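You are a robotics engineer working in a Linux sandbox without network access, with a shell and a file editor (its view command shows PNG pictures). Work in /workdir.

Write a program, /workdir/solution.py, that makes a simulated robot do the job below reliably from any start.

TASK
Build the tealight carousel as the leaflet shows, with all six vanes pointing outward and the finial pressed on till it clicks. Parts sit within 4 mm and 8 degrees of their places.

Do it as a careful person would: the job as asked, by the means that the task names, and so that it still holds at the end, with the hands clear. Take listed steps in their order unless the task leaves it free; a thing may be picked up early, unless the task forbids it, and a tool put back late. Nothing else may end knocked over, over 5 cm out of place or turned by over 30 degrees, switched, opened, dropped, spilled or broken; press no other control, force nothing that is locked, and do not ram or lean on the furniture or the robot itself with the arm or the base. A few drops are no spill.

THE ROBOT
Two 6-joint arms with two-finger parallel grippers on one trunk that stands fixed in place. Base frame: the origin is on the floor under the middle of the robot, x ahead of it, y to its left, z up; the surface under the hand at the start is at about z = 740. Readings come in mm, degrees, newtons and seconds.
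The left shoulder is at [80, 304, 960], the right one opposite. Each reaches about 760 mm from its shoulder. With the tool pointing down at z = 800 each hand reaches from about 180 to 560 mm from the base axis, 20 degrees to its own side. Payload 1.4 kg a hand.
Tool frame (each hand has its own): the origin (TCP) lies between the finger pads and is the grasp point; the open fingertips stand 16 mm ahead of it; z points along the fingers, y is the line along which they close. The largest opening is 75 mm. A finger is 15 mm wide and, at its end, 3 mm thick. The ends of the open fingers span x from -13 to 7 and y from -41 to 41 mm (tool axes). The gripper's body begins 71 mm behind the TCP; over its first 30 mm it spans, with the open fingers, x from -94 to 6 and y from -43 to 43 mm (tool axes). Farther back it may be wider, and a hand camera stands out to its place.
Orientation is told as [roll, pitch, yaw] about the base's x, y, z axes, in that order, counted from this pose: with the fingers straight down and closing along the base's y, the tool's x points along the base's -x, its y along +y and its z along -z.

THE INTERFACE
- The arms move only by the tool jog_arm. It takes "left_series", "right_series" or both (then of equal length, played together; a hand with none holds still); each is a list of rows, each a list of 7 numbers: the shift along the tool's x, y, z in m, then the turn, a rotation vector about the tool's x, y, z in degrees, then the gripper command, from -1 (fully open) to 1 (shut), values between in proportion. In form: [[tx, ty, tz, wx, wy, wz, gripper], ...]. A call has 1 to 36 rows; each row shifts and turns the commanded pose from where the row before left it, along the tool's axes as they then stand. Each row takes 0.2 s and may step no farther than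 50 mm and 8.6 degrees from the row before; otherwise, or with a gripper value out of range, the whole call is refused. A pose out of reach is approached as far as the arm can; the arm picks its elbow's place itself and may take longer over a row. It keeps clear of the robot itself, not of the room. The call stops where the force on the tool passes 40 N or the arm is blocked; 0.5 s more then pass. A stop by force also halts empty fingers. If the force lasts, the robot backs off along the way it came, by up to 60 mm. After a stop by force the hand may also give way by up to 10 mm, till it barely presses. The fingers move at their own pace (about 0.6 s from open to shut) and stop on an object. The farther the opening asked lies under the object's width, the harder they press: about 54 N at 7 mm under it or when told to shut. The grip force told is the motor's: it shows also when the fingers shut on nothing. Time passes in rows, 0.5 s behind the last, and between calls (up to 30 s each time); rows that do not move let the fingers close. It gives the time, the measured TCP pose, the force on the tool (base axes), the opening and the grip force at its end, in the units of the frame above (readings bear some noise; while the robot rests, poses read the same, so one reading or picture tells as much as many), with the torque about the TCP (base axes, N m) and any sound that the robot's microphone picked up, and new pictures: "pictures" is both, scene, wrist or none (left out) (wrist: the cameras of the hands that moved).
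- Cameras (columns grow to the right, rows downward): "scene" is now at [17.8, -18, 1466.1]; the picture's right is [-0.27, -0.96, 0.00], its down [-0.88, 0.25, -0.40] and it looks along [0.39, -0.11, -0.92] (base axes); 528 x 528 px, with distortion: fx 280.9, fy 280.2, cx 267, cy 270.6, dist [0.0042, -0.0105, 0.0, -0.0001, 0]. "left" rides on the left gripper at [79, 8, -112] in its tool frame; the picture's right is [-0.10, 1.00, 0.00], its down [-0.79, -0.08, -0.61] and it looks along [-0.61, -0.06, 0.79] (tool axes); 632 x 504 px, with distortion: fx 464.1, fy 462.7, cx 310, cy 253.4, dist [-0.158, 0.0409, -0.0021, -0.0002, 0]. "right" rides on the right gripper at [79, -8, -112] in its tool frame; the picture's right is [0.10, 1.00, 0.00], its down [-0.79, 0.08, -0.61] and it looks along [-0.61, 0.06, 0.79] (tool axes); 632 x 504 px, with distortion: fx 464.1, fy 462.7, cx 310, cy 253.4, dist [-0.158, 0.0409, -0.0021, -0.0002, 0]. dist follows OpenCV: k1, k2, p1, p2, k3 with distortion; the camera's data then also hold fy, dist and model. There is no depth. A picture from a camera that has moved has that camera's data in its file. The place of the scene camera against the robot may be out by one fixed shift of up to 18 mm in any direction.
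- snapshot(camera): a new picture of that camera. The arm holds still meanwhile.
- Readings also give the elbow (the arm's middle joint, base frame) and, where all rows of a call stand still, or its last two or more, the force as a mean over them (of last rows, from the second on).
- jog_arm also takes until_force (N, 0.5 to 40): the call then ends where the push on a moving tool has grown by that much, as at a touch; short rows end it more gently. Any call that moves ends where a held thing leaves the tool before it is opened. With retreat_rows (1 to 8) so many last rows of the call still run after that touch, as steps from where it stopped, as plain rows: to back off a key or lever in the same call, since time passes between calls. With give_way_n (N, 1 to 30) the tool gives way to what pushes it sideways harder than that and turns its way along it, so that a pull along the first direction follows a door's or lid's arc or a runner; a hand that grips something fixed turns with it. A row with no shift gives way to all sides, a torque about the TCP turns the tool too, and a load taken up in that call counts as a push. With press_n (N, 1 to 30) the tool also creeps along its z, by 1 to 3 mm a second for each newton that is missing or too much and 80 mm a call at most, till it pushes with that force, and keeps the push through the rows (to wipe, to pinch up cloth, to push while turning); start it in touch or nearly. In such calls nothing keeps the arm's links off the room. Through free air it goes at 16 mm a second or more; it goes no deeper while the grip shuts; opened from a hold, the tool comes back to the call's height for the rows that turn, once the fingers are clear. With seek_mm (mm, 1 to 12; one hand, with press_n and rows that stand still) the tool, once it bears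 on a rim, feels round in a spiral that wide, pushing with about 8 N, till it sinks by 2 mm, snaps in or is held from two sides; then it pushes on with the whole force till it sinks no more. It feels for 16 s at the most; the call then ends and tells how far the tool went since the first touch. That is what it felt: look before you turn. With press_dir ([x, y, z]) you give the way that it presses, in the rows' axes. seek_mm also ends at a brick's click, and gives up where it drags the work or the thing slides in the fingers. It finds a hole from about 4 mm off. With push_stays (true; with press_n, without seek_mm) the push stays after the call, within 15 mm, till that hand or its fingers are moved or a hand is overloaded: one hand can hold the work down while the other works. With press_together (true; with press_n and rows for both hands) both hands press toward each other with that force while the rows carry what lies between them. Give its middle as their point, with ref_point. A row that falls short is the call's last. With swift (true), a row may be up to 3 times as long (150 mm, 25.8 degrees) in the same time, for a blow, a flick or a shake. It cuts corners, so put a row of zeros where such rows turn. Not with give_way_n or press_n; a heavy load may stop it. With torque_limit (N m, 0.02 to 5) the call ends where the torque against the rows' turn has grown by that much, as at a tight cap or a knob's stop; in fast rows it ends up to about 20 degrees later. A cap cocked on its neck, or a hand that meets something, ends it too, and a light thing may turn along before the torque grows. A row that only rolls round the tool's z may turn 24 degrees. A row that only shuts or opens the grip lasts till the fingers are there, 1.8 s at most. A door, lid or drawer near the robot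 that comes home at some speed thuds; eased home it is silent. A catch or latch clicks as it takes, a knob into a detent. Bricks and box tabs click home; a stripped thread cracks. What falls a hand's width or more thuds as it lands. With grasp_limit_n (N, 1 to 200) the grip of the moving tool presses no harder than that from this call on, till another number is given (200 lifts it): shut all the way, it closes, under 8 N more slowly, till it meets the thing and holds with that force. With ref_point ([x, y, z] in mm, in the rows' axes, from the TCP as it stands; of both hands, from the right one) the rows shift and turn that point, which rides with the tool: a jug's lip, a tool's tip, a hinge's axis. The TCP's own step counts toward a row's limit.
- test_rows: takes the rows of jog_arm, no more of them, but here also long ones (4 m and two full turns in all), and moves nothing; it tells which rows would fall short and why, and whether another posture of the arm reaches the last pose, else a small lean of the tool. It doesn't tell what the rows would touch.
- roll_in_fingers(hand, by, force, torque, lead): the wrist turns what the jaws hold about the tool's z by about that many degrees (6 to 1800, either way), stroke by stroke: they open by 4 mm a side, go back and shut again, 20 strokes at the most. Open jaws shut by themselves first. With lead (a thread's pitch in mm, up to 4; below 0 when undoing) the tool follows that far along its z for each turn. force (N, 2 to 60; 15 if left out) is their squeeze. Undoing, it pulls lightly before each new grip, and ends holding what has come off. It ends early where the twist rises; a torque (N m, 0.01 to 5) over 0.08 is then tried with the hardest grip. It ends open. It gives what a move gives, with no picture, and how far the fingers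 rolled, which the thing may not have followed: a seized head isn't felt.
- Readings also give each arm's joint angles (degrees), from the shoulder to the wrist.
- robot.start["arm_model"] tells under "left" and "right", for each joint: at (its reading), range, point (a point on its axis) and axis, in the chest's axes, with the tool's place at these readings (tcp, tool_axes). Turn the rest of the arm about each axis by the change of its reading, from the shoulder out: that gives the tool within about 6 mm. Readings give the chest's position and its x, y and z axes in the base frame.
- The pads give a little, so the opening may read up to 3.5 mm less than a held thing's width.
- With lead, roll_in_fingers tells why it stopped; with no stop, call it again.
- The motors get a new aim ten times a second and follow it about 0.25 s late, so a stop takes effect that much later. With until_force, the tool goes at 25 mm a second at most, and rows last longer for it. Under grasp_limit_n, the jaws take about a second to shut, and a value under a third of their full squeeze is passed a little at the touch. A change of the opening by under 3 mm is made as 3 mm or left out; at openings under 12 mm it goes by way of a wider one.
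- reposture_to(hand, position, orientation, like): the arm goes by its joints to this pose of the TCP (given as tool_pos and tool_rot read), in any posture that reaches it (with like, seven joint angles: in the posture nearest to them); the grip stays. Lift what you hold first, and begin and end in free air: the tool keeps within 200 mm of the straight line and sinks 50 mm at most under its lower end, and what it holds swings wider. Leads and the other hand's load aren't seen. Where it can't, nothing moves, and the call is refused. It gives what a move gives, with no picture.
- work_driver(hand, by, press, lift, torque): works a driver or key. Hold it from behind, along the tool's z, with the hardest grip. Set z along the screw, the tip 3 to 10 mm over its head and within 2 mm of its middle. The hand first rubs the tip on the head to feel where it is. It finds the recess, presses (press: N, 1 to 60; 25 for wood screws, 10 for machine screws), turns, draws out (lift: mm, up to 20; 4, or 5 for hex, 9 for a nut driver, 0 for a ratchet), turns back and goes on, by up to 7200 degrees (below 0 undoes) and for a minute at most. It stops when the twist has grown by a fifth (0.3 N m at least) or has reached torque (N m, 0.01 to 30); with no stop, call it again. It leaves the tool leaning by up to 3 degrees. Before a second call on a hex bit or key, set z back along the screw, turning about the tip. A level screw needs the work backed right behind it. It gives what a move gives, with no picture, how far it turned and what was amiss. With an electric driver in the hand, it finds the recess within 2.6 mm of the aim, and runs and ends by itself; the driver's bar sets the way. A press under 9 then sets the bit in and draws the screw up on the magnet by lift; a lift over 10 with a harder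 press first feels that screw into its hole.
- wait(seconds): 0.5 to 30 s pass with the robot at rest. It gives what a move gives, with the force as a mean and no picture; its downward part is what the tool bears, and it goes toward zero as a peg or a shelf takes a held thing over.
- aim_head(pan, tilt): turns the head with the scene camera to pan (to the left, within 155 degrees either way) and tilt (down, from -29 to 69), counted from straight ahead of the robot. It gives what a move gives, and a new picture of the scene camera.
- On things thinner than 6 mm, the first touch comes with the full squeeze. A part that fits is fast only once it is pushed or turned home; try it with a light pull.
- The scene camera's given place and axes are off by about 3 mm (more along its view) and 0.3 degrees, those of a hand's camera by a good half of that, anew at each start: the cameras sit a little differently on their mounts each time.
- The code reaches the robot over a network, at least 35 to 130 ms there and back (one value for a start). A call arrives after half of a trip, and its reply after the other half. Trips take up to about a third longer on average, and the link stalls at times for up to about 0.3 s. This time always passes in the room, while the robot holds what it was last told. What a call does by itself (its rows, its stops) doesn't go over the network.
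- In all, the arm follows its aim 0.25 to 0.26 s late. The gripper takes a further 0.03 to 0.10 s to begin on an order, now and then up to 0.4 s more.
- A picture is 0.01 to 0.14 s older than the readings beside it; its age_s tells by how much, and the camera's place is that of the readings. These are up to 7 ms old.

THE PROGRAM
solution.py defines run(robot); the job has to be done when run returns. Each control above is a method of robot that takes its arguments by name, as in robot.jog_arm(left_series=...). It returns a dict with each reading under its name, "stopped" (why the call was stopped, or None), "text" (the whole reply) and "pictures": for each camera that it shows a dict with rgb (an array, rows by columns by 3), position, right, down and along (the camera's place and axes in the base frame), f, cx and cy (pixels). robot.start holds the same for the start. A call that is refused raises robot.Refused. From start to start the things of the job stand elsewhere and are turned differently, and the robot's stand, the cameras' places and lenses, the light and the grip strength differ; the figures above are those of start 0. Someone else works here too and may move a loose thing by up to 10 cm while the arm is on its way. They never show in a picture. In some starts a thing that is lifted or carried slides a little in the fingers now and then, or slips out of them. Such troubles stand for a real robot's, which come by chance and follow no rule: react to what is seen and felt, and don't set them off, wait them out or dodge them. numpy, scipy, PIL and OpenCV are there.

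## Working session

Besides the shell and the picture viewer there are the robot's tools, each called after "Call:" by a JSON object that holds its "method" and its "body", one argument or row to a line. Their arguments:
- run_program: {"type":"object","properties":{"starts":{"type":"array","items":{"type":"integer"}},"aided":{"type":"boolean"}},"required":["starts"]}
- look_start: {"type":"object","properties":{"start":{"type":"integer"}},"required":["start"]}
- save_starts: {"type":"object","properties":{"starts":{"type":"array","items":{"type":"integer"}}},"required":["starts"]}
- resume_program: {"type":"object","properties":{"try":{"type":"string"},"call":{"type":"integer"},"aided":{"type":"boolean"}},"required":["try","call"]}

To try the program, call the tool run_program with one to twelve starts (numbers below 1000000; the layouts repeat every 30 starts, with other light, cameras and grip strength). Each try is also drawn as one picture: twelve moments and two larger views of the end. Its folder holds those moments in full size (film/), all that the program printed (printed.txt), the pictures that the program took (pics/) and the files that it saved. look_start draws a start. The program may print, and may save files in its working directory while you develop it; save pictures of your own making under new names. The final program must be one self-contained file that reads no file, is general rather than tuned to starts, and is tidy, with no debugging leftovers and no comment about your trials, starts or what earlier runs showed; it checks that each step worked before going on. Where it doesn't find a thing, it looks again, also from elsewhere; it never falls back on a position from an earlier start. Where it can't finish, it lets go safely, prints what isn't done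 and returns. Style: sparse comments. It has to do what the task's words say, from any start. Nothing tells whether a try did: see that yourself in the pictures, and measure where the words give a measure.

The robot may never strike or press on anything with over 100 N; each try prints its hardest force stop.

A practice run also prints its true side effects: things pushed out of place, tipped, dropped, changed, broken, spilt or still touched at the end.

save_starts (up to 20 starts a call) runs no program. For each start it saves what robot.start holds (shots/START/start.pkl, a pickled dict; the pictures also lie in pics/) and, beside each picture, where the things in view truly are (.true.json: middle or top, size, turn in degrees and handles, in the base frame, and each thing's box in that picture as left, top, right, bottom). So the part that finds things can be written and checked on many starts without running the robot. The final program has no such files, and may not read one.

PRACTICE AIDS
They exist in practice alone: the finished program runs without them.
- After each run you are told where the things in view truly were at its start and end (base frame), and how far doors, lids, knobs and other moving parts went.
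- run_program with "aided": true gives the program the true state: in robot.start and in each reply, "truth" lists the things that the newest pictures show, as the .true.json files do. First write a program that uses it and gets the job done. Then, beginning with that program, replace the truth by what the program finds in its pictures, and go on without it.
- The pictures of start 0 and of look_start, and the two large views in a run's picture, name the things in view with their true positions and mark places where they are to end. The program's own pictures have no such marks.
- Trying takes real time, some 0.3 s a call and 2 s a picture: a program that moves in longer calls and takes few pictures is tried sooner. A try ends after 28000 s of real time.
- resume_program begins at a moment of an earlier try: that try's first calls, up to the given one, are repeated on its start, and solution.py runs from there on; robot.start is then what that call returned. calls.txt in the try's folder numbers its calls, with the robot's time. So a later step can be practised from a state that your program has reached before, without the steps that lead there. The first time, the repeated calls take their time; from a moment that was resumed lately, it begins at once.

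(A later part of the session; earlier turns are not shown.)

```bash
cd /workdir; cat src/bench.py
```

```text
class Part:
    """A part on the bench, in a hand or in its seat: its pose is kept against whatever carries it."""

    def __init__(self, kind, T, fallen=False):
        self.kind, self.shape = kind, kind.shape
        self.holder = kind.holder.shape if kind.holder and not fallen else None
        self.attach(None, T, fallen)

    def attach(self, parent, local, fallen=False):
        self.parent, self.home, self.fallen = parent, local[:3, 3], fallen
        self.local = self.rest = local

    @property
    def pose(self):
        return self.local if self.parent is None else self.parent.pose @ self.local

    @property
    def seated(self):
        return isinstance(self.parent, Part)

    @property
    def held(self):
        return isinstance(self.parent, Arm)

    @property
    def loose(self):
        return self.parent is None and self.kind.slack is not None

    @property
    def depth(self):
        return 1 + self.parent.depth if self.seated else 0

    @property
    def wobbly(self):
        """Whether the part stands in the frame, which leans as a whole at the least touch."""
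        return self.seated and self.kind is not TEALIGHT

    @property
    def askew(self):
        """Whether a seated part sits high or aslant."""
        return self.local[2, 3] - self.home[2] > 2.8 or tilt(self.local) > 6.5

    @property
    def leeway(self):
        """How far the part may have got from its place once it was touched, in mm and degrees; in a hand, z is plumb."""
        if self.held:
            return 0.5, 0.6, 4, 1.8, 6, 3.5
        if self.fallen:
            return 8, 8, 8, 7, 7, 10
        return self.kind.slack if self.seated else (7, 7, 0.6, 1.5, 1.5, 10)

    @property
    def play(self):
        """How far it may be from its place otherwise."""
        if self.held:
            return 0.2, 0.15, 0.5, 0.4, 0.9, 0.4
        if self.seated:
            return np.maximum(0.2 * np.array(self.kind.slack), 0.25)
        return (1.5,) * 6 if self.fallen else (1.5, 1.5, 0.4, self.kind.sway, self.kind.sway, 1.5)

    def guesses(self):
        """Other poses, against its carrier, that the part may have taken."""
        if self.held:
            slid = [shift(*-drop * self.parent.pose[2, :3]) @ self.local for drop in (7, 14, 21)]
            return slid + [pose(ry(angle)) @ self.local for angle in (-12, 12, -24, 24)]
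        if self.seated and self.kind in (TURNTABLE, HUB):
            return [self.local @ spin(way * angle) for angle in range(20, 181 if self.kind is HUB else 61, 20) for way in (1, -1)]
        return [self.local @ shift(z=height) for height in (5, 10)] if self.seated else []

    def moved(self, local, aside):
        """Takes a measured pose, and expects it next time as far as the part is free to move; a hand's own camera,
        without a view from aside, can't tell how far away its load is."""
        free = self.held | (np.array(self.leeway) >= 2)
        if aside or not self.held or np.abs(twist(inv(self.rest) @ local) * [1, 1, 1, 60, 60, 60]).max() > 2:
            self.rest = nudged(self.rest, free * twist(inv(self.rest) @ local))
        self.local = local


class Bench:
    """What is known of the parts and the hands, kept up to date from the hand cameras."""

    def __init__(self, arms):
        self.arms = arms
        self.parts, self.sightings = [], []
        self.height, self.lost_at, self.dropped = 745.0, None, set()
        self.axes, self.extent = np.eye(4), np.array([(0, -900, 0), (900, 900, 0)])

    def all(self, kind):
        return [part for part in self.parts if part.kind is kind]

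    def frame_parts(self):
        return [part for part in self.parts if part.seated and part.kind in FRAME]

    def missing(self):
        return [kind for kind in KINDS if len(self.all(kind)) < kind.count]

    def part_from_holder(self, part):
        """Makes a part's holder a thing of its own, which stays where it is."""
        if part.holder:
            part.holder = None
            self.parts.append(Part(part.kind.holder, shift(*part.pose[:3, 3]) @ spin(heading(part.pose))))

    def lose(self, part):
        self.lost_at = part.pose[:3, 3]
        self.parts.remove(part)
        if part.fallen or not part.loose:
            self.dropped.add(part.kind)
        if part.held:
            part.parent.held = None

    def solids(self, but=()):
        return [(part.pose, shape) for part in self.parts for shape in (part.shape, part.holder) if shape and part not in but]

    def hidden(self, arm, hand, points):
        """Which points are out of sight from one arm's camera with the hand at this pose."""
        other, eye = arm.partner, apply(hand, arm.mount[:3, 3])
        bodies = self.solids() + [(hand, hand_shape(WIDE_OPEN, arm.side)), (other.pose, hand_shape(other.opening, other.side))]
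        return np.any([shape.hides(apply(inv(T), eye), apply(inv(T), points)) for T, shape in bodies], axis=0)

    def headroom(self, points):
        """The gap to the bench and the robot's trunk; beside the parts counts as cluttered, behind them as walled."""
        x, y, _ = np.moveaxis(apply(inv(self.axes), points), -1, 0)
        low, high = self.extent
        aside = np.maximum(low[1] - y, y - high[1])
        above = points[..., 2] - self.height
        return np.min([above, np.maximum(70 - aside, above - 120), high[0] + 65 - x, trunk_gap(points) - 6], axis=0)

    def measure_area(self):
        self.axes = spin(wrap(heading(self.all(BASE)[0].pose), 180))
        points = np.vstack([apply(inv(self.axes) @ part.pose, part.kind.sparse) for part in self.parts])
        self.extent = points.min(0), points.max(0)

    def regauge(self, arm):
        """Notes where a hand has found itself, then shifts and turns the map to suit all such readings."""
        self.sightings.append((arm.read, arm.pose))
        read, seen = np.array(self.sightings).transpose(1, 0, 2, 3)
        a, b = ((T[:, :3, 3] - T[:, :3, 3].mean(0)) @ [1, 1j, 0] for T in (read, seen))
        turns = np.radians([heading(r @ inv(s)) for r, s in self.sightings])
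        R = rz(np.angle(np.sum(a * b.conj() + 130 ** 2 * np.exp(1j * turns)), deg=True))
        G = pose(R, read[:, :3, 3].mean(0) - R @ seen[:, :3, 3].mean(0))
        self.sightings = [(r, G @ s) for r, s in self.sightings]
        self.height += G[2, 3]
        for part in self.parts:
            part.local, part.rest = G @ part.local, G @ part.rest
        for other in self.arms:
            if other.seen_at is not None:
                other.settle(G @ other.pose)

    def model(self, pictures, spreads, astray=()):
        fit = Fit()
        for arm in self.arms:
            fit.add(arm, arm.pose, spread=(7, 7, 7, 2.5, 2.5, 2.5) if arm in astray else arm.doubt() if arm in pictures else None)
            fit.block(arm, hand_shape(arm.opening, arm.side), 1.0 if arm in pictures else 6.0)
        for arm, picture in pictures.items():
            fit.view(picture, arm, arm.mount)
        for part in sorted(self.parts, key=lambda part: part.depth):
            spread = spreads.get(part, part.play)
            fit.add(part, part.pose, part.shape, spread, part.parent, part.rest)
            if part.held:
                fit.ties.pop()
                x, _, z = -part.parent.pose[2, :3]
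                pinch = pose(ry(math.degrees(math.atan2(x, z))), (0, 0, 8))
                fit.tie(part.parent, part, inv(part.rest) @ pinch, spread, pinch)
            if part.holder:
                fit.block(part, part.holder, -0.1)
        for beam in (part for part in self.all(BEAM) if part.seated):
            for rod in (part for part in self.all(POST) + self.all(TURNTABLE) if part.seated):
                hole = inv(beam.pose) @ rod.pose @ shift(z=BEAM_HEIGHT)
                hole[:3, 3] = 0, POST_SPAN * round(hole[1, 3] / POST_SPAN), 0
                fit.tie(rod, beam, hole, (0.5, 0.5, 1, 90, 90, 90), shift(z=BEAM_HEIGHT))
        return fit

    def look(self, arms, unsure=(), focus=(), pictures=None):
        """Locates hands and parts in fresh pictures; the unsure parts may have moved, those in focus must be found."""
        pictures = pictures or {arm: arm.picture() for arm in arms}
        wanted = [part for part in self.parts if part.held or part in focus or part in unsure]
        fits = [self.locate(pictures, unsure)]
        amiss = [part for part in wanted if self.missed(fits[0], part, 0.72)]
        astray = self.astray(fits[0])
        if amiss or astray:
            unsure = [*unsure, *amiss, *self.frame_parts()]
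            fits.append(self.locate(pictures, unsure, astray))
            if len(pictures) > 1:
                fits.append(self.locate(pictures, unsure, astray, late=[arm for arm in pictures if arm.held]))
            fits.append(self.relocate(max(fits, key=Fit.merit), pictures, unsure))
        merits = [fit.merit() for fit in fits]
        merits[0] += 5 + 0.02 * abs(merits[0])
        fit = fits[np.argmax(merits)]
        for arm in self.arms:
            if arm.held and (self.missed(fit, arm.held, 0.6 if len(pictures) > 1 else 0.72) or arm in self.astray(fit, 0.5)):
                fit = self.guess(fit, pictures, arm.held, unsure)
        self.absorb(fit)
        for part in sorted(wanted, key=lambda part: -part.depth):
            if not part.held and self.missed(fit, part, 0.6):
                fit = self.absorb(self.guess(fit, pictures, part))
        return fit

    def relocate(self, fit, pictures, unsure):
        """Starts afresh from where a fit has left the hands that are still astray, as long as that helps."""
        errors = {arm: (arm.offsets, arm.error) for arm in pictures}
        while self.astray(fit, 0.75):
            for arm in pictures:
                arm.settle(fit.poses[arm])
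            other = self.locate(pictures, unsure, self.astray(fit, 0.75))
            if other.merit() < fit.merit() + 10:
                break
            fit = other
        for arm, error in errors.items():
            arm.offsets, arm.error = error
        return fit

    def guess(self, fit, pictures, part, unsure=()):
        """Tries other poses for a part that a fit has missed, and returns the best fit."""
        best = part.local
        for local in part.guesses():
            self.repose(part, local)
            other = self.locate(pictures, [part, *unsure])
            gain, noise = other.merit() - fit.merit(), 8 + 0.03 * abs(fit.merit())
            if gain > noise or (gain > -noise and other.merit(part) > fit.merit(part) + 6 + 0.05 * fit.match(part)[1]):
                fit, best = other, local
        self.repose(part, best)
        return fit

    def repose(self, part, local):
        """Changes a part's pose; only the hub takes its riders along."""
        change = inv(part.local) @ local
        part.local, part.rest = local, part.rest @ change
        for rider in self.parts:
            if rider.parent is part and part.kind is TURNTABLE:
                rider.local, rider.rest = inv(change) @ rider.local, inv(change) @ rider.rest

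    def locate(self, pictures, unsure, astray=(), late=()):
        """Fits the hands to the steady parts, then the other parts; the late hands are placed by their load first."""
        fit = self.model(pictures, {part: part.leeway for part in unsure}, astray)
        frame = self.frame_parts()
        groups = [[part for part in self.parts if part.wobbly]] if any(part in frame for part in unsure) else []
        groups += [[part] for part in self.parts if part.held or (part in unsure and part not in frame)]
        standing = [part for part in self.parts if not part.held]
        known = [part for part in standing if not any(part in group for group in groups)]
        fit.muted = [(view, part) for view in fit.views if view[1] in late for part in standing]
        for view in fit.views:
            if view[1].doubt()[3] > 0.25 or view[1] in astray:
                fit.search(known, [view])
        for group in groups:
            fit.solve((3, 2.5), known).search(group)
            known = known + group
        if fit.muted:
            fit.solve()
            fit.muted = []
            fit.search(standing, [view for view in fit.views if view[1] in late])
        return fit.solve()

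    def absorb(self, fit):
        sighted = [arm for arm in self.arms if self.sighted(fit, arm)]
        for arm in self.arms:
            if arm in sighted or (arm.partner in sighted and arm.held and self.found(fit, arm.held)):
                arm.settle(fit.poses[arm])
                arm.seen_at = arm.q
        found = [part for part in self.parts if self.found(fit, part) and (sighted or part.held)]
        for part in self.parts:
            if part in found or (part in self.frame_parts() and any(other.wobbly for other in found)):
                local = fit.poses[part] if part.parent is None else inv(fit.poses[part.parent]) @ fit.poses[part]
                aside = [hits for (k, name), (hits, _) in fit.scores.items() if name is part and fit.views[k][1] is not part.parent]
                part.moved(local, sum(aside) > 10)
        return fit

    @staticmethod
    def sighting(fit, arm):
        """The share of the standing parts' edges that an arm's camera has found, and their number."""
        scores = [score for (k, part), score in fit.scores.items() if fit.views[k][1] is arm and not part.held]
        hits, count = np.sum([(0, 0)] + scores, axis=0)
        return hits / max(count, 1), count

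    def astray(self, fit, least=0.65):
        """The arms whose pictures disagree with the map."""
        return [arm for _, arm, _ in fit.views if self.sighting(fit, arm)[0] < least and self.sighting(fit, arm)[1] > 30]

    def sighted(self, fit, arm):
        share, count = self.sighting(fit, arm)
        return share > 0.55 and share * count > 35

    @staticmethod
    def found(fit, part):
        share, count = fit.match(part)
        return share > 0.55 and count > 12 and fit.firmness(part) > 0.22

    @staticmethod
    def missed(fit, part, least=0.4):
        share, count = fit.match(part)
        return count > 20 and (share < least or fit.firmness(part) < 0.4 * least)

    def discover(self, arm, picture, kinds=KINDS):
        """Adds the missing parts that a picture shows."""
        for kind in kinds:
            if kind not in self.missing() or MISTAKEN_FOR.get(kind) in self.missing() or (kind is not BASE and not self.parts):
                continue
            for rest in kind.rests[:1] if self.lost_at is None else kind.rests:
                for T in self.propose(arm, picture, kind.paint, kind.count, *rest) if kind in self.missing() else ():
                    if kind in self.missing() and self.vacant(kind, T):
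                        self.confirm(arm, picture, Part(kind, T, kind in self.dropped or rest is not kind.rests[0]))

    def refind(self, fit):
        """Looks in the same pictures for the loose parts that a fit has missed."""
        for picture, arm, _ in fit.views:
            for part in [part for part in self.parts if part.loose and self.missed(fit, part, 0.3) and self.sighted(fit, arm)]:
                self.part_from_holder(part)
                self.parts.remove(part)
                self.discover(arm, picture, [part.kind])
                if part.kind in self.missing():
                    self.parts.append(part)

    def vacant(self, kind, T):
        pts = apply(T, kind.skin[::1 + len(kind.skin) // 150])
        others = [part for part in self.parts if part.kind is not kind.holder and not part.held]
        return all(np.mean(part.shape.distances(apply(inv(part.pose), pts)).min(0) < 3) < 0.15 for part in others)

    def open_pixels(self, arm, picture, but=None):
        """Where the picture shows neither a hand nor a known part."""
        back = inv(arm.pose @ arm.mount)
        bodies = self.solids([but]) + [(other.pose, hand_shape(other.opening, other.side)) for other in self.arms]
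        covered = np.max([picture.silhouette(back @ T, shape) for T, shape in bodies], axis=0)
        covered[int(0.83 * picture.height):] = 1
        return cv2.dilate(covered, np.ones((5, 5), np.uint8)) == 0

    def propose(self, arm, picture, paint, count, rest, period, probes):
        """Poses on the bench at which a part's paints would explain the picture, best first."""
        camera, shares, clear = arm.pose @ arm.mount, picture.paint_shares(), self.open_pixels(arm, picture)
        random = np.random.default_rng(0)
        probes = {own: [pts + [0, 0, self.height] for pts in pair] for own, pair in probes.items()}

        def score(places):
            turn = np.exp(1j * places[:, 2:])
            total, seen = 0, 0
            for own, pair in probes.items():
                for pts, sign in zip(pair, (1, -1)):
                    flat = (pts[:, 0] + 1j * pts[:, 1]) * turn + places[:, :1] + 1j * places[:, 1:2]
                    uv, ok = picture.project(apply(inv(camera), np.stack([flat.real, flat.imag, pts[:, 2] + 0 * flat.real], -1)))
                    u, v = np.int32(uv.round() * ok[..., None]).transpose(2, 0, 1)
                    ok &= clear[v, u]
                    total = total + sign * ((shares[own][v, u] * ok).sum(1) + (sign < 0) * 2) / (ok.sum(1) + 3)
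                    seen = seen + ok.mean(1)
            return total / len(probes) * np.clip(seen / len(probes) / 1.4, 0, 1)

        by_mat = cv2.blur(shares[MAT], (61, 61)) > 0.15
        v, u = np.nonzero((shares[paint] > 0.6) & clear & by_mat)
        if len(u) < 25:
            return []
        pick = random.integers(len(u), size=3000)
        rays = picture.rays(np.c_[u[pick], v[pick]]) @ camera[:3, :3].T
        anchors = probes[paint][0][random.integers(len(probes[paint][0]), size=len(pick))]
        hits = camera[:3, 3] + rays * ((anchors[:, 2] - camera[2, 3]) / np.minimum(rays[:, 2], -0.05))[:, None]
        turns = random.uniform(0, math.radians(period), len(pick))
        flat = hits[:, 0] + 1j * hits[:, 1] - (anchors[:, 0] + 1j * anchors[:, 1]) * np.exp(1j * turns)
        places = np.c_[flat.real, flat.imag, turns]
        size = np.linalg.norm(probes[paint][0][:, :2], axis=1).max()
        for step in (8, 5, 3, 2, 1, 0):
            scores = score(places)
            order, best = np.argsort(-scores), []
            while len(order) and len(best) < (count + 4) * (4 if step > 4 else 1):
                best.append(order[0])
                apart = places[order] - places[order[0]]
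                apart[:, 2] = 0.8 * size * wrap(apart[:, 2], math.radians(period or 1))
                order = order[np.linalg.norm(apart, axis=1) > (12 if step > 4 else 25)]
            leaders, scores = places[best], scores[best]
            jitter = random.normal(size=(1200, 3)) * step * np.array([1, 1, (period > 0) * 1.5 / size])
            places = np.vstack([leaders, leaders[random.integers(len(leaders), size=1200)] + jitter])
        return [pose(rz(math.degrees(turn)), (x, y, self.height)) @ rest for (x, y, turn), s in zip(leaders, scores) if s > 0.3]

    def confirm(self, arm, picture, part):
        """Keeps a proposed part if its edges and paints are there."""
        first = part.kind is BASE and arm.seen_at is None
        if len(self.all(part.kind.holder)) + sum(other.holder is part.holder for other in self.parts) >= part.kind.count:
            part.holder = None
        self.parts.append(part)
        spread = part.leeway if part.fallen else (8, 8, 8 if first else 0.5, part.kind.sway, part.kind.sway, 7)
        fit = self.model({arm: picture}, {part: spread})
        fit.tie(part, arm, inv(arm.pose) @ part.pose, (9, 9, 9, 9, 9, 9))
        fit.solve((2.5, 2), self.parts[:-1]).search([part])
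        fit.ties.pop()
        fit.solve((5, 4, 3, 2.5, 2, 1.5))
        share, count = fit.match(part)
        back = inv(fit.camera(fit.views[0])) @ fit.poses[part]
        paint = part.kind.paint
        pixels = (picture.silhouette(back, part.shape, paint) > 0)
        shown = pixels & self.open_pixels(arm, picture, part)
        painted = picture.paint_shares()[paint][shown].sum() / max(shown.sum(), 1)
        good = self.found(fit, part) and fit.firmness(part) > 0.4 and min(painted, shown.sum() / (pixels.sum() + 1)) > 0.55
        self.note(part, share, count, fit.firmness(part), painted, shown.sum() / max(pixels.sum(), 1), good)
        if not good:
            self.parts.pop()
            return
        if first:
            self.height = part.rest[2, 3] = fit.poses[part][2, 3]
        self.absorb(fit)

    def note(self, *args):
        pass
```

```bash
cd /workdir; cat src/vision.py src/shapes.py
```

```text
# Cues: how the colour changes towards the inside of an outline.
PLAIN, LIGHTER, DARKER, REDDER = (0, 0, 0), (1, 1, 1), (-1, -1, -1), (1, -1, 0)
# Paints: log red/green, log blue/green and log green against the mat, as mean and width.
MAT, WHITE, RED, WALNUT, BEECH, BRASS, FIR = range(7)
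PAINTS = [((0, 0, -0.05), (0.04, 0.045, 0.4)), ((0.13, 0.07, 0.52), (0.06, 0.12, 0.22)),
          ((0.92, -0.05, -0.75), (0.17, 0.12, 0.45)), ((0.42, -0.11, -0.65), (0.08, 0.07, 0.4)),
          ((0.37, -0.26, 0.02), (0.07, 0.09, 0.27)), ((0.48, -0.8, -0.5), (0.14, 0.25, 0.6)),
          ((-0.19, -0.28, -0.4), (0.07, 0.07, 0.3))]


class Shape:
    """Sharp edges, turned flanks and convex solids of a part, in its own frame."""

    def __init__(self, step=1.5):
        self.step = step
        self.marks = np.zeros((0, 9))
        self.flanks = np.zeros((0, 8))
        self.balls = np.zeros((0, 4))
        self.solids, self.corners, self.paints = [], [], []

    def mark(self, pts, tangents, cue):
        rows = np.c_[pts, np.broadcast_to(tangents, pts.shape), np.broadcast_to(cue, pts.shape)]
        self.marks = np.vstack([self.marks, rows])

    def line(self, a, b, cue=PLAIN):
        a, b = np.asarray(a, float), np.asarray(b, float)
        n = max(1, int(np.linalg.norm(b - a) / self.step) - 1)
        self.mark(a + np.outer(np.arange(1, n + 1) / (n + 1), b - a), unit(b - a), cue)

    def outline(self, pts, cue=PLAIN):
        for a, b in zip(pts, np.roll(pts, -1, axis=0)):
            self.line(a, b, cue)

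    def circle(self, r, z, at=(0, 0), cue=PLAIN):
        n = max(16, int(2 * math.pi * r / self.step))
        a = np.arange(n) * 2 * math.pi / n
        self.mark(np.c_[at[0] + r * np.cos(a), at[1] + r * np.sin(a), np.full(n, z)], np.c_[-np.sin(a), np.cos(a), 0 * a], cue)

    def solid(self, pts, paint=None):
        pts = np.asarray(pts, float)
        self.solids.append(np.unique(np.round(ConvexHull(pts).equations, 4), axis=0))
        self.corners.append(pts)
        self.paints.append(paint)
        self.balls = np.vstack([self.balls, np.r_[pts.mean(0), np.linalg.norm(pts - pts.mean(0), axis=1).max()]])

    def prism(self, low, high, paint=None, edges="low high side"):
        self.solid(np.vstack([low, high]), paint)
        if "low" in edges:
            self.outline(low)
        if "high" in edges:
            self.outline(high)
        if "side" in edges:
            for a, b in zip(low, high):
                self.line(a, b)

    def box(self, xs, ys, zs, paint=None, edges="low high side", turn=0):
        self.prism(rectangle(xs, ys, zs[0], turn), rectangle(xs, ys, zs[1], turn), paint, edges)

    def turned(self, profile, paint=None, rims=(), at=(0, 0), cue=PLAIN, flanks=True):
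        """A body of revolution from (radius, height) pairs; rims lists the corners that show as circles."""
        a = np.arange(14) * math.pi / 7
        for (r0, z0), (r1, z1) in zip(profile, profile[1:]):
            if z1 - z0 < 0.01:
                continue
            self.solid([(at[0] + r * math.cos(t), at[1] + r * math.sin(t), z) for r, z in ((r0, z0), (r1, z1)) for t in a], paint)
            if flanks:
                n = max(1, int((z1 - z0) / self.step))
                t = (np.arange(n) + 0.5) / n
                rows = np.c_[np.tile(at, (n, 1)), z0 + t * (z1 - z0), r0 + t * (r1 - r0), np.tile([(r1 - r0) / (z1 - z0), *cue], (n, 1))]
                self.flanks = np.vstack([self.flanks, rows])
        for k in rims:
            self.circle(*profile[k], at)

    def edges(self, eye):
        """Rows of point, direction and cue for the edges as seen from the eye."""
        x, y, z, r, slope = self.flanks[:, :5].T
        dx, dy = eye[0] - x, eye[1] - y
        c = (r + slope * (eye[2] - z)) / np.maximum(np.hypot(dx, dy), 1e-6)
        rows = [self.marks]
        for sign in (-1, 1):
            a = np.arctan2(dy, dx) + sign * np.arccos(np.clip(c, -1, 1))
            tangents = sign * np.c_[slope * np.cos(a), slope * np.sin(a), np.ones(len(a))]
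            rows.append(np.c_[x + r * np.cos(a), y + r * np.sin(a), z, tangents, self.flanks[:, 5:]][np.abs(c) < 0.97])
        return np.vstack(rows)

    def distances(self, pts):
        """Roughly how far the points lie outside each solid."""
        return np.array([(pts @ planes[:, :3].T + planes[:, 3]).max(1) for planes in self.solids])

    @cached_property
    def skin(self):
        """Points spread over the solids' surfaces."""
        pts, spacing = [], 4.0
        for corners in self.corners:
            for a, b, c in corners[ConvexHull(corners).simplices]:
                n = int(max(np.linalg.norm([b - a, c - b, a - c], axis=1)) / spacing) + 1
                u, v = np.nonzero(np.tri(n + 1)[::-1])
                pts.append(a + np.outer(u / n, b - a) + np.outer(v / n, c - a))
        pts = np.vstack(pts)
        return pts[np.unique(np.round(pts / spacing), axis=0, return_index=True)[1]]

    def hides(self, eye, pts, swell=-0.12):
        """Which of the points lie behind this shape's solids."""
        hidden = np.zeros(len(pts), bool)
        rays = pts - eye
        towards = self.balls[:, :3] - eye
        along = towards @ rays.T / np.linalg.norm(rays, axis=1)
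        close = (towards ** 2).sum(1)[:, None] - along ** 2 < (self.balls[:, 3:] + max(swell, 0)) ** 2
        for k in np.nonzero(close.any(1))[0]:
            planes, near = self.solids[k], np.nonzero(close[k])[0]
            gap = planes[:, :3] @ eye + planes[:, 3] - swell
            rate = rays[near] @ planes[:, :3].T
            t = -gap / np.where(np.abs(rate) < 1e-9, 1e-9, rate)
            enter = np.where(rate < 0, t, 0).max(1)
            leave = np.where(rate >= 0, t, 1).min(1)
            hidden[near[np.maximum(enter, 0) < np.minimum(leave, 1)]] = True
        return hidden


def rectangle(xs, ys, z, turn=0):
    return np.array([(xs[0], ys[0], z), (xs[1], ys[0], z), (xs[1], ys[1], z), (xs[0], ys[1], z)], float) @ rz(turn).T


class Picture:
    """A camera picture with its lens, its colour gradients and its paints."""

    def __init__(self, data):
        self.rgb = np.asarray(data["rgb"])
        self.height, self.width = self.rgb.shape[:2]
        self.focal = np.array([data["f"], data.get("fy", data["f"])], float)
        self.centre = np.array([data["cx"], data["cy"]], float)
        self.dist = np.zeros(5) if data.get("dist") is None else np.asarray(data["dist"], float)
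        u, _, vt = np.linalg.svd(np.array([data["right"], data["down"], data["along"]], float).T)
        self.read = pose(u @ vt, data["position"])
        self.soft = cv2.GaussianBlur(self.rgb.astype(np.float32), (0, 0), 0.7)
        self.gradients = self.paints = None

    def project(self, pts):
        """Pixels of points in the camera frame, and which of them fall in the picture."""
        depth = np.maximum(pts[..., 2], 1.0)
        x, y = pts[..., 0] / depth, pts[..., 1] / depth
        r2 = x * x + y * y
        k1, k2, p1, p2, k3 = self.dist
        k = 1 + r2 * (k1 + r2 * (k2 + r2 * k3))
        uv = np.stack([x * k + 2 * p1 * x * y + p2 * (r2 + 2 * x * x), y * k + 2 * p2 * x * y + p1 * (r2 + 2 * y * y)], -1)
        uv = uv * self.focal + self.centre
        inside = (uv[..., 0] > 3) & (uv[..., 0] < self.width - 4) & (uv[..., 1] > 3) & (uv[..., 1] < self.height - 4)
        return uv, inside & (pts[..., 2] > 20) & (r2 < 2.2)

    def rays(self, uv):
        K = np.array([[self.focal[0], 0, self.centre[0]], [0, self.focal[1], self.centre[1]], [0, 0, 1]])
        xy = cv2.undistortPointsIter(np.asarray(uv, float).reshape(-1, 1, 2), K, self.dist, None, None, (3, 20, 1e-6))
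        return np.c_[xy.reshape(-1, 2), np.ones(len(xy))]

    def paint_shares(self):
        """How likely each pixel shows each paint, judged against the mat's colour."""
        if self.paints is None:
            red, green, blue = np.log(self.soft + 8).transpose(2, 0, 1)
            tones = np.dstack([red - green, blue - green, green])
            greenish = (np.abs(green - (red + blue) / 2 - 0.135) < 0.06) & (np.abs(red - blue - 0.09) < 0.26)
            tones -= np.median(tones[greenish], axis=0) if greenish.mean() > 0.02 else [-0.1, -0.14, np.median(green)]
            likely = np.array([np.exp(-0.5 * (((tones - mean) / width) ** 2).sum(-1)) for mean, width in np.float32(PAINTS)])
            self.paints = likely / (likely.sum(0) + 0.003)
        return self.paints

    def silhouette(self, T, shape, paint=None):
        """The pixels that a shape, or its solids of one paint, cover; T takes it into the camera frame."""
        mask = np.zeros((self.height, self.width), np.uint8)
        for corners, own in zip(shape.corners, shape.paints):
            pts = apply(T, corners)
            if paint in (None, own) and pts[:, 2].min() > 5:
                pts[:, :2] = np.clip(pts[:, :2], -1.1 * pts[:, 2:], 1.1 * pts[:, 2:])
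                cv2.fillConvexPoly(mask, cv2.convexHull(np.int32(self.project(pts)[0].round())), 1)
        return mask

    def edge_strength(self, uv, normals, cues):
        """How much more the colour changes across than along the given edges, from 0 to 1."""
        if self.gradients is None:
            tone = cv2.GaussianBlur(np.log(self.soft + 25), (0, 0), 0.7)
            self.gradients = cv2.Sobel(tone, -1, 1, 0, scale=1 / 8), cv2.Sobel(tone, -1, 0, 1, scale=1 / 8)
        uv = uv.astype(np.float32)
        gx, gy = (cv2.remap(g, uv[..., 0], uv[..., 1], cv2.INTER_LINEAR) for g in self.gradients)
        nx, ny = (normals[:, k, None].astype(np.float32) for k in (0, 1))
        across, along = gx * nx + gy * ny, gx * ny - gy * nx
        net = np.maximum(np.sqrt((across ** 2).sum(-1)) - 1.5 * np.sqrt((along ** 2).sum(-1)) - 0.004, 0)
        return net / (net + 0.03) * ((across * cues.astype(np.float32)).sum(-1) >= 0)

    def find_edges(self, uv, normals, cues, reach):
        """Offset along the normal to the likeliest edge at each point, and its weight."""
        half = int(math.ceil(reach)) + 2
        steps = np.arange(-half, half + 0.1, 0.5)
        tangents = normals[:, ::-1] * [1, -1]
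        profile = 0
        for side in (-1.5, 0, 1.5):
            grid = ((uv + side * tangents)[:, None] + steps[None, :, None] * normals[:, None]).astype(np.float32)
            profile = profile + cv2.remap(self.soft, grid[..., 0], grid[..., 1], cv2.INTER_CUBIC, borderMode=cv2.BORDER_REPLICATE) / 3
        change = profile[:, 2:] - profile[:, :-2]
        slope = np.linalg.norm(change, axis=2)
        ratio = (change / (profile[:, 1:-1] + 25))[:, 1:-1]
        contrast = np.linalg.norm(ratio, axis=2) * ((ratio * cues[:, None]).sum(2) >= 0)
        a, b, c = slope[:, :-2], slope[:, 1:-1], slope[:, 2:]
        offset = steps[2:-2] + 0.25 * (a - c) / np.minimum(a - 2 * b + c, -1e-6) * ((b > a) & (b >= c))
        weight = np.clip((contrast - 0.012) / (contrast + 0.03), 0, 1) * ((b > a) & (b >= c) & (b > 2.2) & (np.abs(offset) <= reach))
        best = np.argmax(weight * np.exp(-(offset / (0.9 * reach)) ** 2), axis=1)
        rows = np.arange(len(uv))
        return offset[rows, best], weight[rows, best]


class Fit:
    """Poses of hands and parts, adjusted together until their edges match the pictures."""

    def __init__(self):
        self.poses, self.free, self.shapes, self.blockers = {}, [], {}, []
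        self.views, self.ties, self.muted = [], [], []
        self.scores, self.evidence, self.grounds = {}, {}, {}

    def add(self, name, T, shape=None, spread=None, parent=None, rest=None):
        """A body; with spread (mm x3, degrees x3, its own axes) it may move that far from its rest against its parent."""
        self.poses[name] = T.copy()
        if shape is not None:
            self.shapes[name] = shape
        if spread is not None:
            if rest is None:
                rest = T if parent is None else inv(self.poses[parent]) @ T
            self.free.append(name)
            self.tie(name, parent, rest, spread)

    def tie(self, name, parent, rest, spread, point=np.eye(4)):
        """Keeps a frame that is fixed to a body near to its rest against the parent."""
        self.ties.append((name, parent, inv(rest), 1 / np.r_[spread[:3], np.radians(spread[3:])], point))

    def block(self, name, shape, swell=1.0):
        self.blockers.append((name, shape, swell))

    def view(self, picture, carrier, mount):
        self.views.append((picture, carrier, mount))

    def camera(self, view):
        return self.poses[view[1]] @ view[2]

    def samples(self, view, name, spacing=3.0):
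        """The visible edge points of a body, thinned out to an even spacing in the picture."""
        eye, T = self.camera(view)[:3, 3], self.poses[name]
        marks = self.shapes[name].edges(apply(inv(T), eye))
        uv, normals, ok = self.imaged(view, name, marks)
        keep = np.nonzero(ok)[0]
        for other, shape, swell in [(n, s, -0.12 if n == name else 0.3) for n, s in self.shapes.items()] + self.blockers:
            if len(keep):
                back = inv(self.poses[other])
                keep = keep[~shape.hides(apply(back, eye), apply(back @ T, marks[keep, :3]), swell)]
        cells = np.floor(uv[keep] / spacing) @ [2, 4000] + (np.abs(normals[keep, 0]) > 0.7)
        return marks[keep[np.unique(cells, return_index=True)[1]]]

    def imaged(self, view, name, marks):
        T = inv(self.camera(view)) @ self.poses[name]
        uv, ok = view[0].project(apply(T, marks[:, :3]))
        along = view[0].project(apply(T, marks[:, :3] + 0.1 * marks[:, 3:6]))[0] - uv
        size = np.linalg.norm(along, axis=1)
        return uv, along[:, ::-1] * [1, -1] / np.maximum(size, 1e-9)[:, None], ok & (size > 0.02)

    def indexed(self):
        return {name: 6 * k for k, name in enumerate(self.free)}

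    def prior(self):
        index = self.indexed()
        H, g = np.zeros((6 * len(index),) * 2), np.zeros(6 * len(index))
        for tie in self.ties:
            miss, J = self.tie_rows(tie, index)
            H += J.T @ J
            g += J.T @ miss
        return H, g

    def step(self, delta):
        for name, k in self.indexed().items():
            self.poses[name] = nudged(self.poses[name], delta[k:k + 6])

    def search(self, names=None, views=None):
        """Coarse match: patches of edges vote over their shifts, and the poses that suit them best are taken."""
        index = self.indexed()
        H, g = self.prior()
        views = self.views if views is None else views
        names = self.shapes if names is None else names
        H += sum(known for (k, name), known in self.evidence.items() if name not in names or self.views[k] not in views)
        cover = np.linalg.inv(H)
        patches = []
        for view in views:
            for name in names:
                marks = self.samples(view, name, 4.0)
                if len(marks) < 8 or (view, name) in self.muted:
                    continue
                marks = marks[::1 + len(marks) // 320]
                uv, normals, _ = self.imaged(view, name, marks)
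                size = np.clip(np.ptp(uv, axis=0).max() / 3.5, 30, 80)
                cells = np.floor((uv - uv.min(0)) / size) @ [1, 100]
                for cell in np.unique(cells):
                    own = cells == cell
                    middle = np.tile(marks[own].mean(0), (2, 1))
                    J = self.edge_rows(view, name, middle, np.zeros((2, 2)), np.eye(2), index)[1]
                    reach = int(np.clip(2.8 * np.sqrt(np.diag(J @ cover @ J.T).max()), 4, 48))
                    span = np.arange(-reach, reach + 1.0)
                    shifts = np.stack(np.meshgrid(span, span), -1).reshape(-1, 1, 2)
                    votes = view[0].edge_strength(uv[own] + shifts, normals[own], marks[own, 6:]).sum(1)
                    patches.append((J, reach, votes.reshape(len(span), -1).astype(np.float32)))
        if not patches:
            return self
        root = np.linalg.cholesky(cover)
        axes = root @ np.linalg.svd(np.vstack([p[0] for p in patches]) @ root, full_matrices=False)[2].T[:, :18]
        random = np.random.default_rng(0)
        best = np.zeros((1, axes.shape[1]))
        gain = np.sqrt(np.mean([np.sum((J @ axes) ** 2, axis=0) for J, _, _ in patches], axis=0))
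        for blur in (None, 4, 3, 2, 2, 1, 1, 0, 0):
            jitter = 1.0 if blur is None else np.minimum((blur + 0.8) / np.maximum(gain, 1e-6), 0.5)
            count = 6000 if blur is None else 1800
            tries = np.vstack([best, best[random.integers(len(best), size=count)] + jitter * random.normal(size=(count, len(gain)))])
            score = -0.25 * (tries ** 2).sum(1)
            for J, reach, votes in patches:
                if blur != 0:
                    width = 4 if blur is None else blur
                    votes = cv2.GaussianBlur(cv2.dilate(votes, np.ones((width + 1 | 1,) * 2, np.uint8)), (0, 0), 0.5 * width)
                at = (tries @ (J @ axes).T + reach).astype(np.float32)
                score += cv2.remap(votes, at[None, :, 0], at[None, :, 1], cv2.INTER_LINEAR)[0]
            best = tries[np.argsort(-score)[:200 if blur is None or blur > 2 else 60]]
        self.step(axes @ best[0])
        return self

    def solve(self, reaches=(3, 2.5, 2, 1.5), names=None):
        """Fine match of the named bodies' edges, each within so many pixels; bodies that don't match lose their say."""
        index = self.indexed()
        for turn, reach in enumerate(reaches):
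            if turn % 2 == 0:
                sets = [(k, name, self.samples(view, name)) for k, view in enumerate(self.views)
                        for name in self.shapes if (names is None or name in names) and (view, name) not in self.muted]
                sets = [s for s in sets if len(s[2]) > 3]
            found = []
            for k, name, marks in sets:
                uv, normals, _ = self.imaged(self.views[k], name, marks)
                offset, weight = self.views[k][0].find_edges(uv, normals, marks[:, 6:], reach)
                share = np.mean((np.abs(offset) < 1.2) & (weight > 0.25))
                found.append((uv + offset[:, None] * normals, normals, weight, np.clip(5 * share - 1.5, 0, 1) if reach <= 2 else 1))
            for _ in range(2):
                H, g = self.prior()
                self.scores, self.evidence, self.grounds = {}, {}, {}
                for (k, name, marks), (goal, normals, weight, say) in zip(sets, found):
                    miss, J, slope = self.edge_rows(self.views[k], name, marks, goal, normals, index)
                    w = say * weight / (1 + (miss / (0.4 * reach)) ** 2) ** 2 / max(1.0, 0.4 * reach) ** 2
                    self.evidence[k, name] = J.T @ (J * w[:, None])
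                    H += self.evidence[k, name]
                    g += J.T @ (miss * w)
                    hit = (np.abs(miss) < 0.8) & (weight > 0.25)
                    self.scores[k, name] = int(hit.sum()), len(miss)
                    self.grounds[k, name] = np.array([slope[hit].T @ slope[hit], slope.T @ slope])
                self.step(np.linalg.solve(H, g))
        return self

    def edge_rows(self, view, name, marks, goal, normals, index):
        picture, carrier, mount = view
        T = inv(self.camera(view)) @ self.poses[name]
        seen = apply(T, marks[:, :3])
        uv = picture.project(seen)[0]
        grad = np.stack([((picture.project(seen + 0.01 * e)[0] - uv) * normals).sum(1) * 100 for e in np.eye(3)], 1)
        J = np.zeros((len(marks), 6 * len(index)))
        if name in index:
            own = grad @ T[:3, :3]
            J[:, index[name]:index[name] + 6] += np.c_[own, np.cross(marks[:, :3], own)]
        if carrier in index:
            own = grad @ mount[:3, :3].T
            J[:, index[carrier]:index[carrier] + 6] -= np.c_[own, np.cross(apply(mount, seen), own)]
        return ((goal - uv) * normals).sum(1), J, grad @ T[:3, :3] / np.linalg.norm(grad, axis=1, keepdims=True)

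    def tie_rows(self, tie, index):
        name, parent, back, weight, point = tie
        relative = (self.poses[name] if parent is None else inv(self.poses[parent]) @ self.poses[name]) @ point
        error = back @ relative
        J = np.zeros((6, 6 * len(index)))
        own = np.eye(6)
        own[:3, :3] = error[:3, :3]
        if name in index:
            J[:, index[name]:index[name] + 6] = own @ adjoint(inv(point))
        if parent in index:
            J[:, index[parent]:index[parent] + 6] = -own @ adjoint(inv(relative))
        return -twist(error) * weight, J * weight[:, None]

    def match(self, name):
        """The share of a body's visible edge points that were found, and their number."""
        hits, count = np.sum([(0, 0)] + [s for (k, n), s in self.scores.items() if n == name], axis=0)
        return hits / max(count, 1), count

    def merit(self, name=None):
        return sum(hits - 0.3 * count for (_, n), (hits, count) in self.scores.items() if name in (None, n))

    def firmness(self, name):
        """The share of found edge points among those that pin a body down, in its worst direction."""
        hits, every = np.sum([np.array([np.eye(3)] * 2)] + [g for (k, n), g in self.grounds.items() if n == name], axis=0)
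        return np.linalg.eigvals(np.linalg.solve(every, hits)).real.min()


def adjoint(T):
    R, (x, y, z) = T[:3, :3], T[:3, 3]
    return np.block([[R, np.array([[0, -z, y], [z, 0, -x], [-y, x, 0]]) @ R], [np.zeros((3, 3)), R]])
SLAB, RING_TOP = 22.0, 28.2
RINGS = [(x, y) for x in (66, -66) for y in (-56, 56)]
POST_SPAN, POST_LENGTH, TENON = 80.0, 168.0, 14.0
HOLE_FLOOR, SHOULDER, PIN_TOP = 8.0, 192.5, 238.0
BEAM_HEIGHT = POST_LENGTH - TENON
HUB_HEIGHT, SOCKET_RADIUS, SOCKET_TOP = 36.0, 36.0, 16.0


def base_shape():
    s = Shape(2.0)
    s.box((-95, 95), (-100, 100), (0, SLAB), WALNUT, "high side")
    for at in RINGS:
        s.circle(19.5, RING_TOP, at, DARKER)
        s.circle(22.5, RING_TOP, at, LIGHTER)
        for k in range(12):
            bar = rectangle((19.9, 21.7), (-5.6, 5.6), 0, 30 * k) + [*at, 0]
            s.prism(bar + [0, 0, SLAB], bar + [0, 0, RING_TOP - 0.3], BRASS, "")
    s.circle(3.25, SLAB, cue=DARKER)
    for y in (-POST_SPAN, POST_SPAN):
        s.circle(4.2, SLAB, (0, y), DARKER)
    return s


def tealight_shape():
    s = Shape(1.0)
    s.turned([(19, 0), (19, 13)], rims=(0,))
    s.turned([(19, 13), (19, 16)], WHITE, flanks=False)
    s.circle(18.7, 16, cue=LIGHTER)
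    return s


def turntable_shape():
    s = Shape()
    s.turned([(2, 0), (3, 1.5), (3, 21.8)])
    s.turned([(46, 21.8), (46, 27)], WHITE, (0, 1))
    s.turned([(4.4, 27), (4.4, SHOULDER)], BEECH, (1,))
    s.turned([(2.85, SHOULDER), (2.85, PIN_TOP - 2), (1.85, PIN_TOP)], BRASS, (2,))
    for k in range(3):
        at = (rz(120 * k) @ [30, 0, 0])[:2]
        s.turned([(11.7, 33.7), (6.3, 47)], FIR, (0,), at)
        s.turned([(9.6, 47), (4, 62)], FIR, at=at)
        s.turned([(6.3, 62), (0.2, 78.4)], FIR, at=at)
    return s


def post_shape():
    s = Shape(1.0)
    body = [(8, TENON), (8, 29.5), (5.65, 34), (7.2, 40), (5.8, 46), (6.5, 58), (7.4, 71), (7.6, 84)]
    s.turned(body + [(r, POST_LENGTH - z) for r, z in body[-2::-1]], RED, (0, 14), cue=REDDER)
    tenon = [(3, 0), (4, 1.5), (4, TENON)]
    s.turned(tenon, rims=(0,))
    s.turned([(r, POST_LENGTH - z) for r, z in tenon[::-1]], rims=(2,))
    return s


def beam_shape():
    s = Shape(2.0)
    s.box((-13, 13), (-96, 96), (0, 12), WALNUT)
    s.circle(5.2, 12, cue=DARKER)
    for y in (-POST_SPAN, POST_SPAN):
        s.circle(4.3, 12, (0, y), DARKER)
    return s


def hub_shape():
    s = Shape(1.0)
    s.turned([(11, 0), (11, HUB_HEIGHT)], WALNUT, (1,))
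    s.circle(3.1, HUB_HEIGHT, cue=DARKER)
    for turn in range(0, 360, 60):
        s.box((SOCKET_RADIUS - 9, SOCKET_RADIUS + 9), (-9, 9), (0, SOCKET_TOP), WALNUT, turn=turn)
        s.outline(rectangle((SOCKET_RADIUS - 4.2, SOCKET_RADIUS + 4.2), (-4.2, 4.2), SOCKET_TOP, turn), DARKER)
        s.box((8, SOCKET_RADIUS - 8), (-5, 5), (2, 12.5), WALNUT, "high", turn)
    return s


def vane_shape():
    s = Shape(1.0)
    s.box((-6.6, 6.6), (-6.5, 6.5), (0, 18.2), BEECH)
    s.box((-4, 4), (-4, 4), (-14, 0), edges="side")
    s.prism(rectangle((-3, 3), (-3, 3), -15.6), rectangle((-4, 4), (-4, 4), -14), edges="low")
    half = [(5, 4.4), (66.1, 25.75), (75.85, 17.05)]
    rim = [(u, -w) for u, w in half] + [(79, 0)] + half[::-1]
    blade = pose(ry(0.6) @ rx(28.3), (0, 0, 10.7))
    s.prism(*[apply(blade, [(u, w, z) for u, w in rim]) for z in (-1.3, 1.3)], BEECH, "low high")
    return s


def finial_shape():
    s = Shape(0.8)
    s.turned([(8.7, 0), (8.7, 12), (10, 16.4), (8, 23), (0.3, 31.5)], RED, (0,), cue=REDDER)
    return s


def hand_shape(opening, side):
    """Fingers and gripper body in the tool frame, with the edges that the hand's own camera sees."""
    s = Shape(1.0)
    levels = [(16.2, 6.6, -5, 2.3), (1.2, 7.4, -18.3, 4.1), (-12.3, 8.1, -26.8, 5.8), (-46.8, 10, -48.6, 18), (-63.9, 10.9, -59.5, 18.5)]
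    for sign in (-1, 1):
        slices = np.array([[(x, sign * (opening / 2 + y), z) for x, y in ((front, 0), (back, 0), (back, thick), (front, thick))]
                           for z, back, front, thick in levels])
        s.solid(np.vstack(slices[:3]))
        s.solid(np.vstack(slices[2:]))
        for a, b in (((0, 0), (0, 1)), ((0, 0), (1, 0)), ((1, 0), (2, 0)), ((0, 2), (2, 2)), ((2, 2), (3, 2))):
            s.line(slices[a], slices[b])
        if (sign > 0) == (side == "right"):
            s.line(slices[4, 1], slices[4, 2])
        else:
            s.line((10, sign * (opening / 2 - 23), -65.5), (10, sign * (opening / 2 - 2), -65.5))
    s.box((-94, 10), (-opening / 2 - 22, opening / 2 + 22), (-76, -65.6), edges="")
    s.box((-94, 8), (-45, 45), (-100, -71), edges="")
    s.box((-79, -9), (-35, 35), (-200, -100), edges="")
    return s


def hand_balls(opening):
    """Balls (centre, radius) that fill the hand and its camera."""
    balls = [(79, 0, -112, 30), (45, 0, -118, 12), (15, 0, -125, 14), (-44, 0, -125, 40)]
    for z, thick in ((14, 2.5), (9, 3.2), (3, 4), (-4, 5), (-12, 6), (-22, 9.5), (-34, 14), (-48, 18)):
        back, front = 7 - thick / 2, thick / 2 - 7 + 0.68 * (z - 16)
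        for x in np.linspace(front, back, int((back - front) / (thick + 2)) + 2):
            balls += [(x, sign * (opening + thick) / 2, z, thick / 2 + 0.5) for sign in (-1, 1)]
    wide = max(35, opening / 2 + 10)
    balls += [(x, y, -77, 13) for x in np.linspace(-84, 0, 7) for y in np.linspace(-wide, wide, 7)]
    return np.array(balls, float)


def cup_shape(radius, bore):
    s = Shape(1.0)
    s.turned([(radius, -3), (radius, 13.9)], BEECH, (0, 1))
    s.circle(bore, 13.9, cue=DARKER)
    return s


def stand_shape():
    s = Shape(1.0)
    s.box((-12.1, 12.1), (-12.1, 12.1), (-18, 0), BEECH)
    s.outline(rectangle((-4.25, 4.25), (-4.25, 4.25), 0), DARKER)
    return s


def risers_shape():
    s = Shape(1.0)
    for y in (-50, 50):
        s.box((-25, 25), (y - 5, y + 5), (-10, 0), BEECH)
    return s


def holder_kind(shape):
    return Kind("holder", shape, [BEECH], 0, 0)


class Kind:
    """A sort of part: its shape, its symmetry about the upright, its slack in its seat, and how it stands or lies."""

    def __init__(self, name, shape, paints, count, period, slack=None, lift=0.0, holder=None, droop=0.0, sway=0.3, lying=()):
        self.name, self.shape, self.count, self.period, self.slack = name, shape, count, period, slack
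        self.holder, self.sway, self.paint = holder, sway, paints[0]
        self.skin = shape.skin
        self.sparse = self.skin[np.unique(np.round(self.skin / 9), axis=0, return_index=True)[1]]
        self.standing = pose(ry(droop), (0, 0, lift))
        rests = [(self.standing, period)] + [(pose(R, (0, 0, -(self.skin @ R[2]).min())), 360) for R in lying]
        self.rests = [(T, turn, {paint: self.paint_probes(paint, T) for paint in paints}) for T, turn in rests]

    def paint_probes(self, paint, T, count=70):
        """Points just inside the solids of one paint, and points beside them, with the part at this pose."""
        random = np.random.default_rng(0)
        own = np.array([p == paint for p in self.shape.paints])
        near = self.skin[np.abs(self.shape.distances(self.skin)[own].min(0)) < 0.5]
        pts = near[random.integers(len(near), size=3000)]
        inside, beside = pts + random.normal(0, 1, pts.shape), apply(T, pts + random.normal(0, 6, pts.shape))
        aside = cKDTree(apply(T, near)[:, :2]).query(beside[:, :2])[0]
        return apply(T, inside[self.shape.distances(inside)[own].min(0) < -0.5][:count]), beside[(aside > 4) & (aside < 10)][:count]


BASE = Kind("base", base_shape(), [WALNUT, BRASS], 1, 180, sway=0.1)
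TURNTABLE = Kind("turntable", turntable_shape(), [WHITE, FIR], 1, 120, (0.3, 0.3, 0.3, 2.2, 2.2, 15), 3,
                 holder_kind(cup_shape(18, 3.1)), sway=1.2,
                 lying=[ry(tip) @ rz(roll) for tip in (101.7, 26.4) for roll in (0, 40, 80)])
HUB = Kind("hub", hub_shape(), [WALNUT], 1, 60, (0.3, 0.3, 1, 0.8, 0.8, 12))
BEAM = Kind("beam", beam_shape(), [WALNUT], 1, 180, (6, 6, 1, 0.6, 2, 3), 10, holder_kind(risers_shape()), lying=[ry(90)])
POST = Kind("post", post_shape(), [RED], 2, 0, (0.5, 0.5, 1, 2.2, 2.2, 1), 3, holder_kind(cup_shape(14, 4.2)), sway=1.0,
            lying=[ry(90)])
TEALIGHT = Kind("tealight", tealight_shape(), [WHITE], 4, 0, (1, 1, 1.8, 1.8, 1.8, 1))
VANE = Kind("vane", vane_shape(), [BEECH], 6, 360, (0.5, 0.5, 1.8, 2, 4, 3), 18, holder_kind(stand_shape()), droop=2.6, sway=0.8)
FINIAL = Kind("finial", finial_shape(), [RED], 1, 0, (0.4, 0.4, 1.8, 1.5, 1.5, 1), lying=[ry(85.5)])
KINDS = [BASE, TURNTABLE, HUB, BEAM, POST, TEALIGHT, VANE, FINIAL]
FRAME = (TURNTABLE, POST, BEAM, HUB)
MISTAKEN_FOR = {FINIAL: POST}
```

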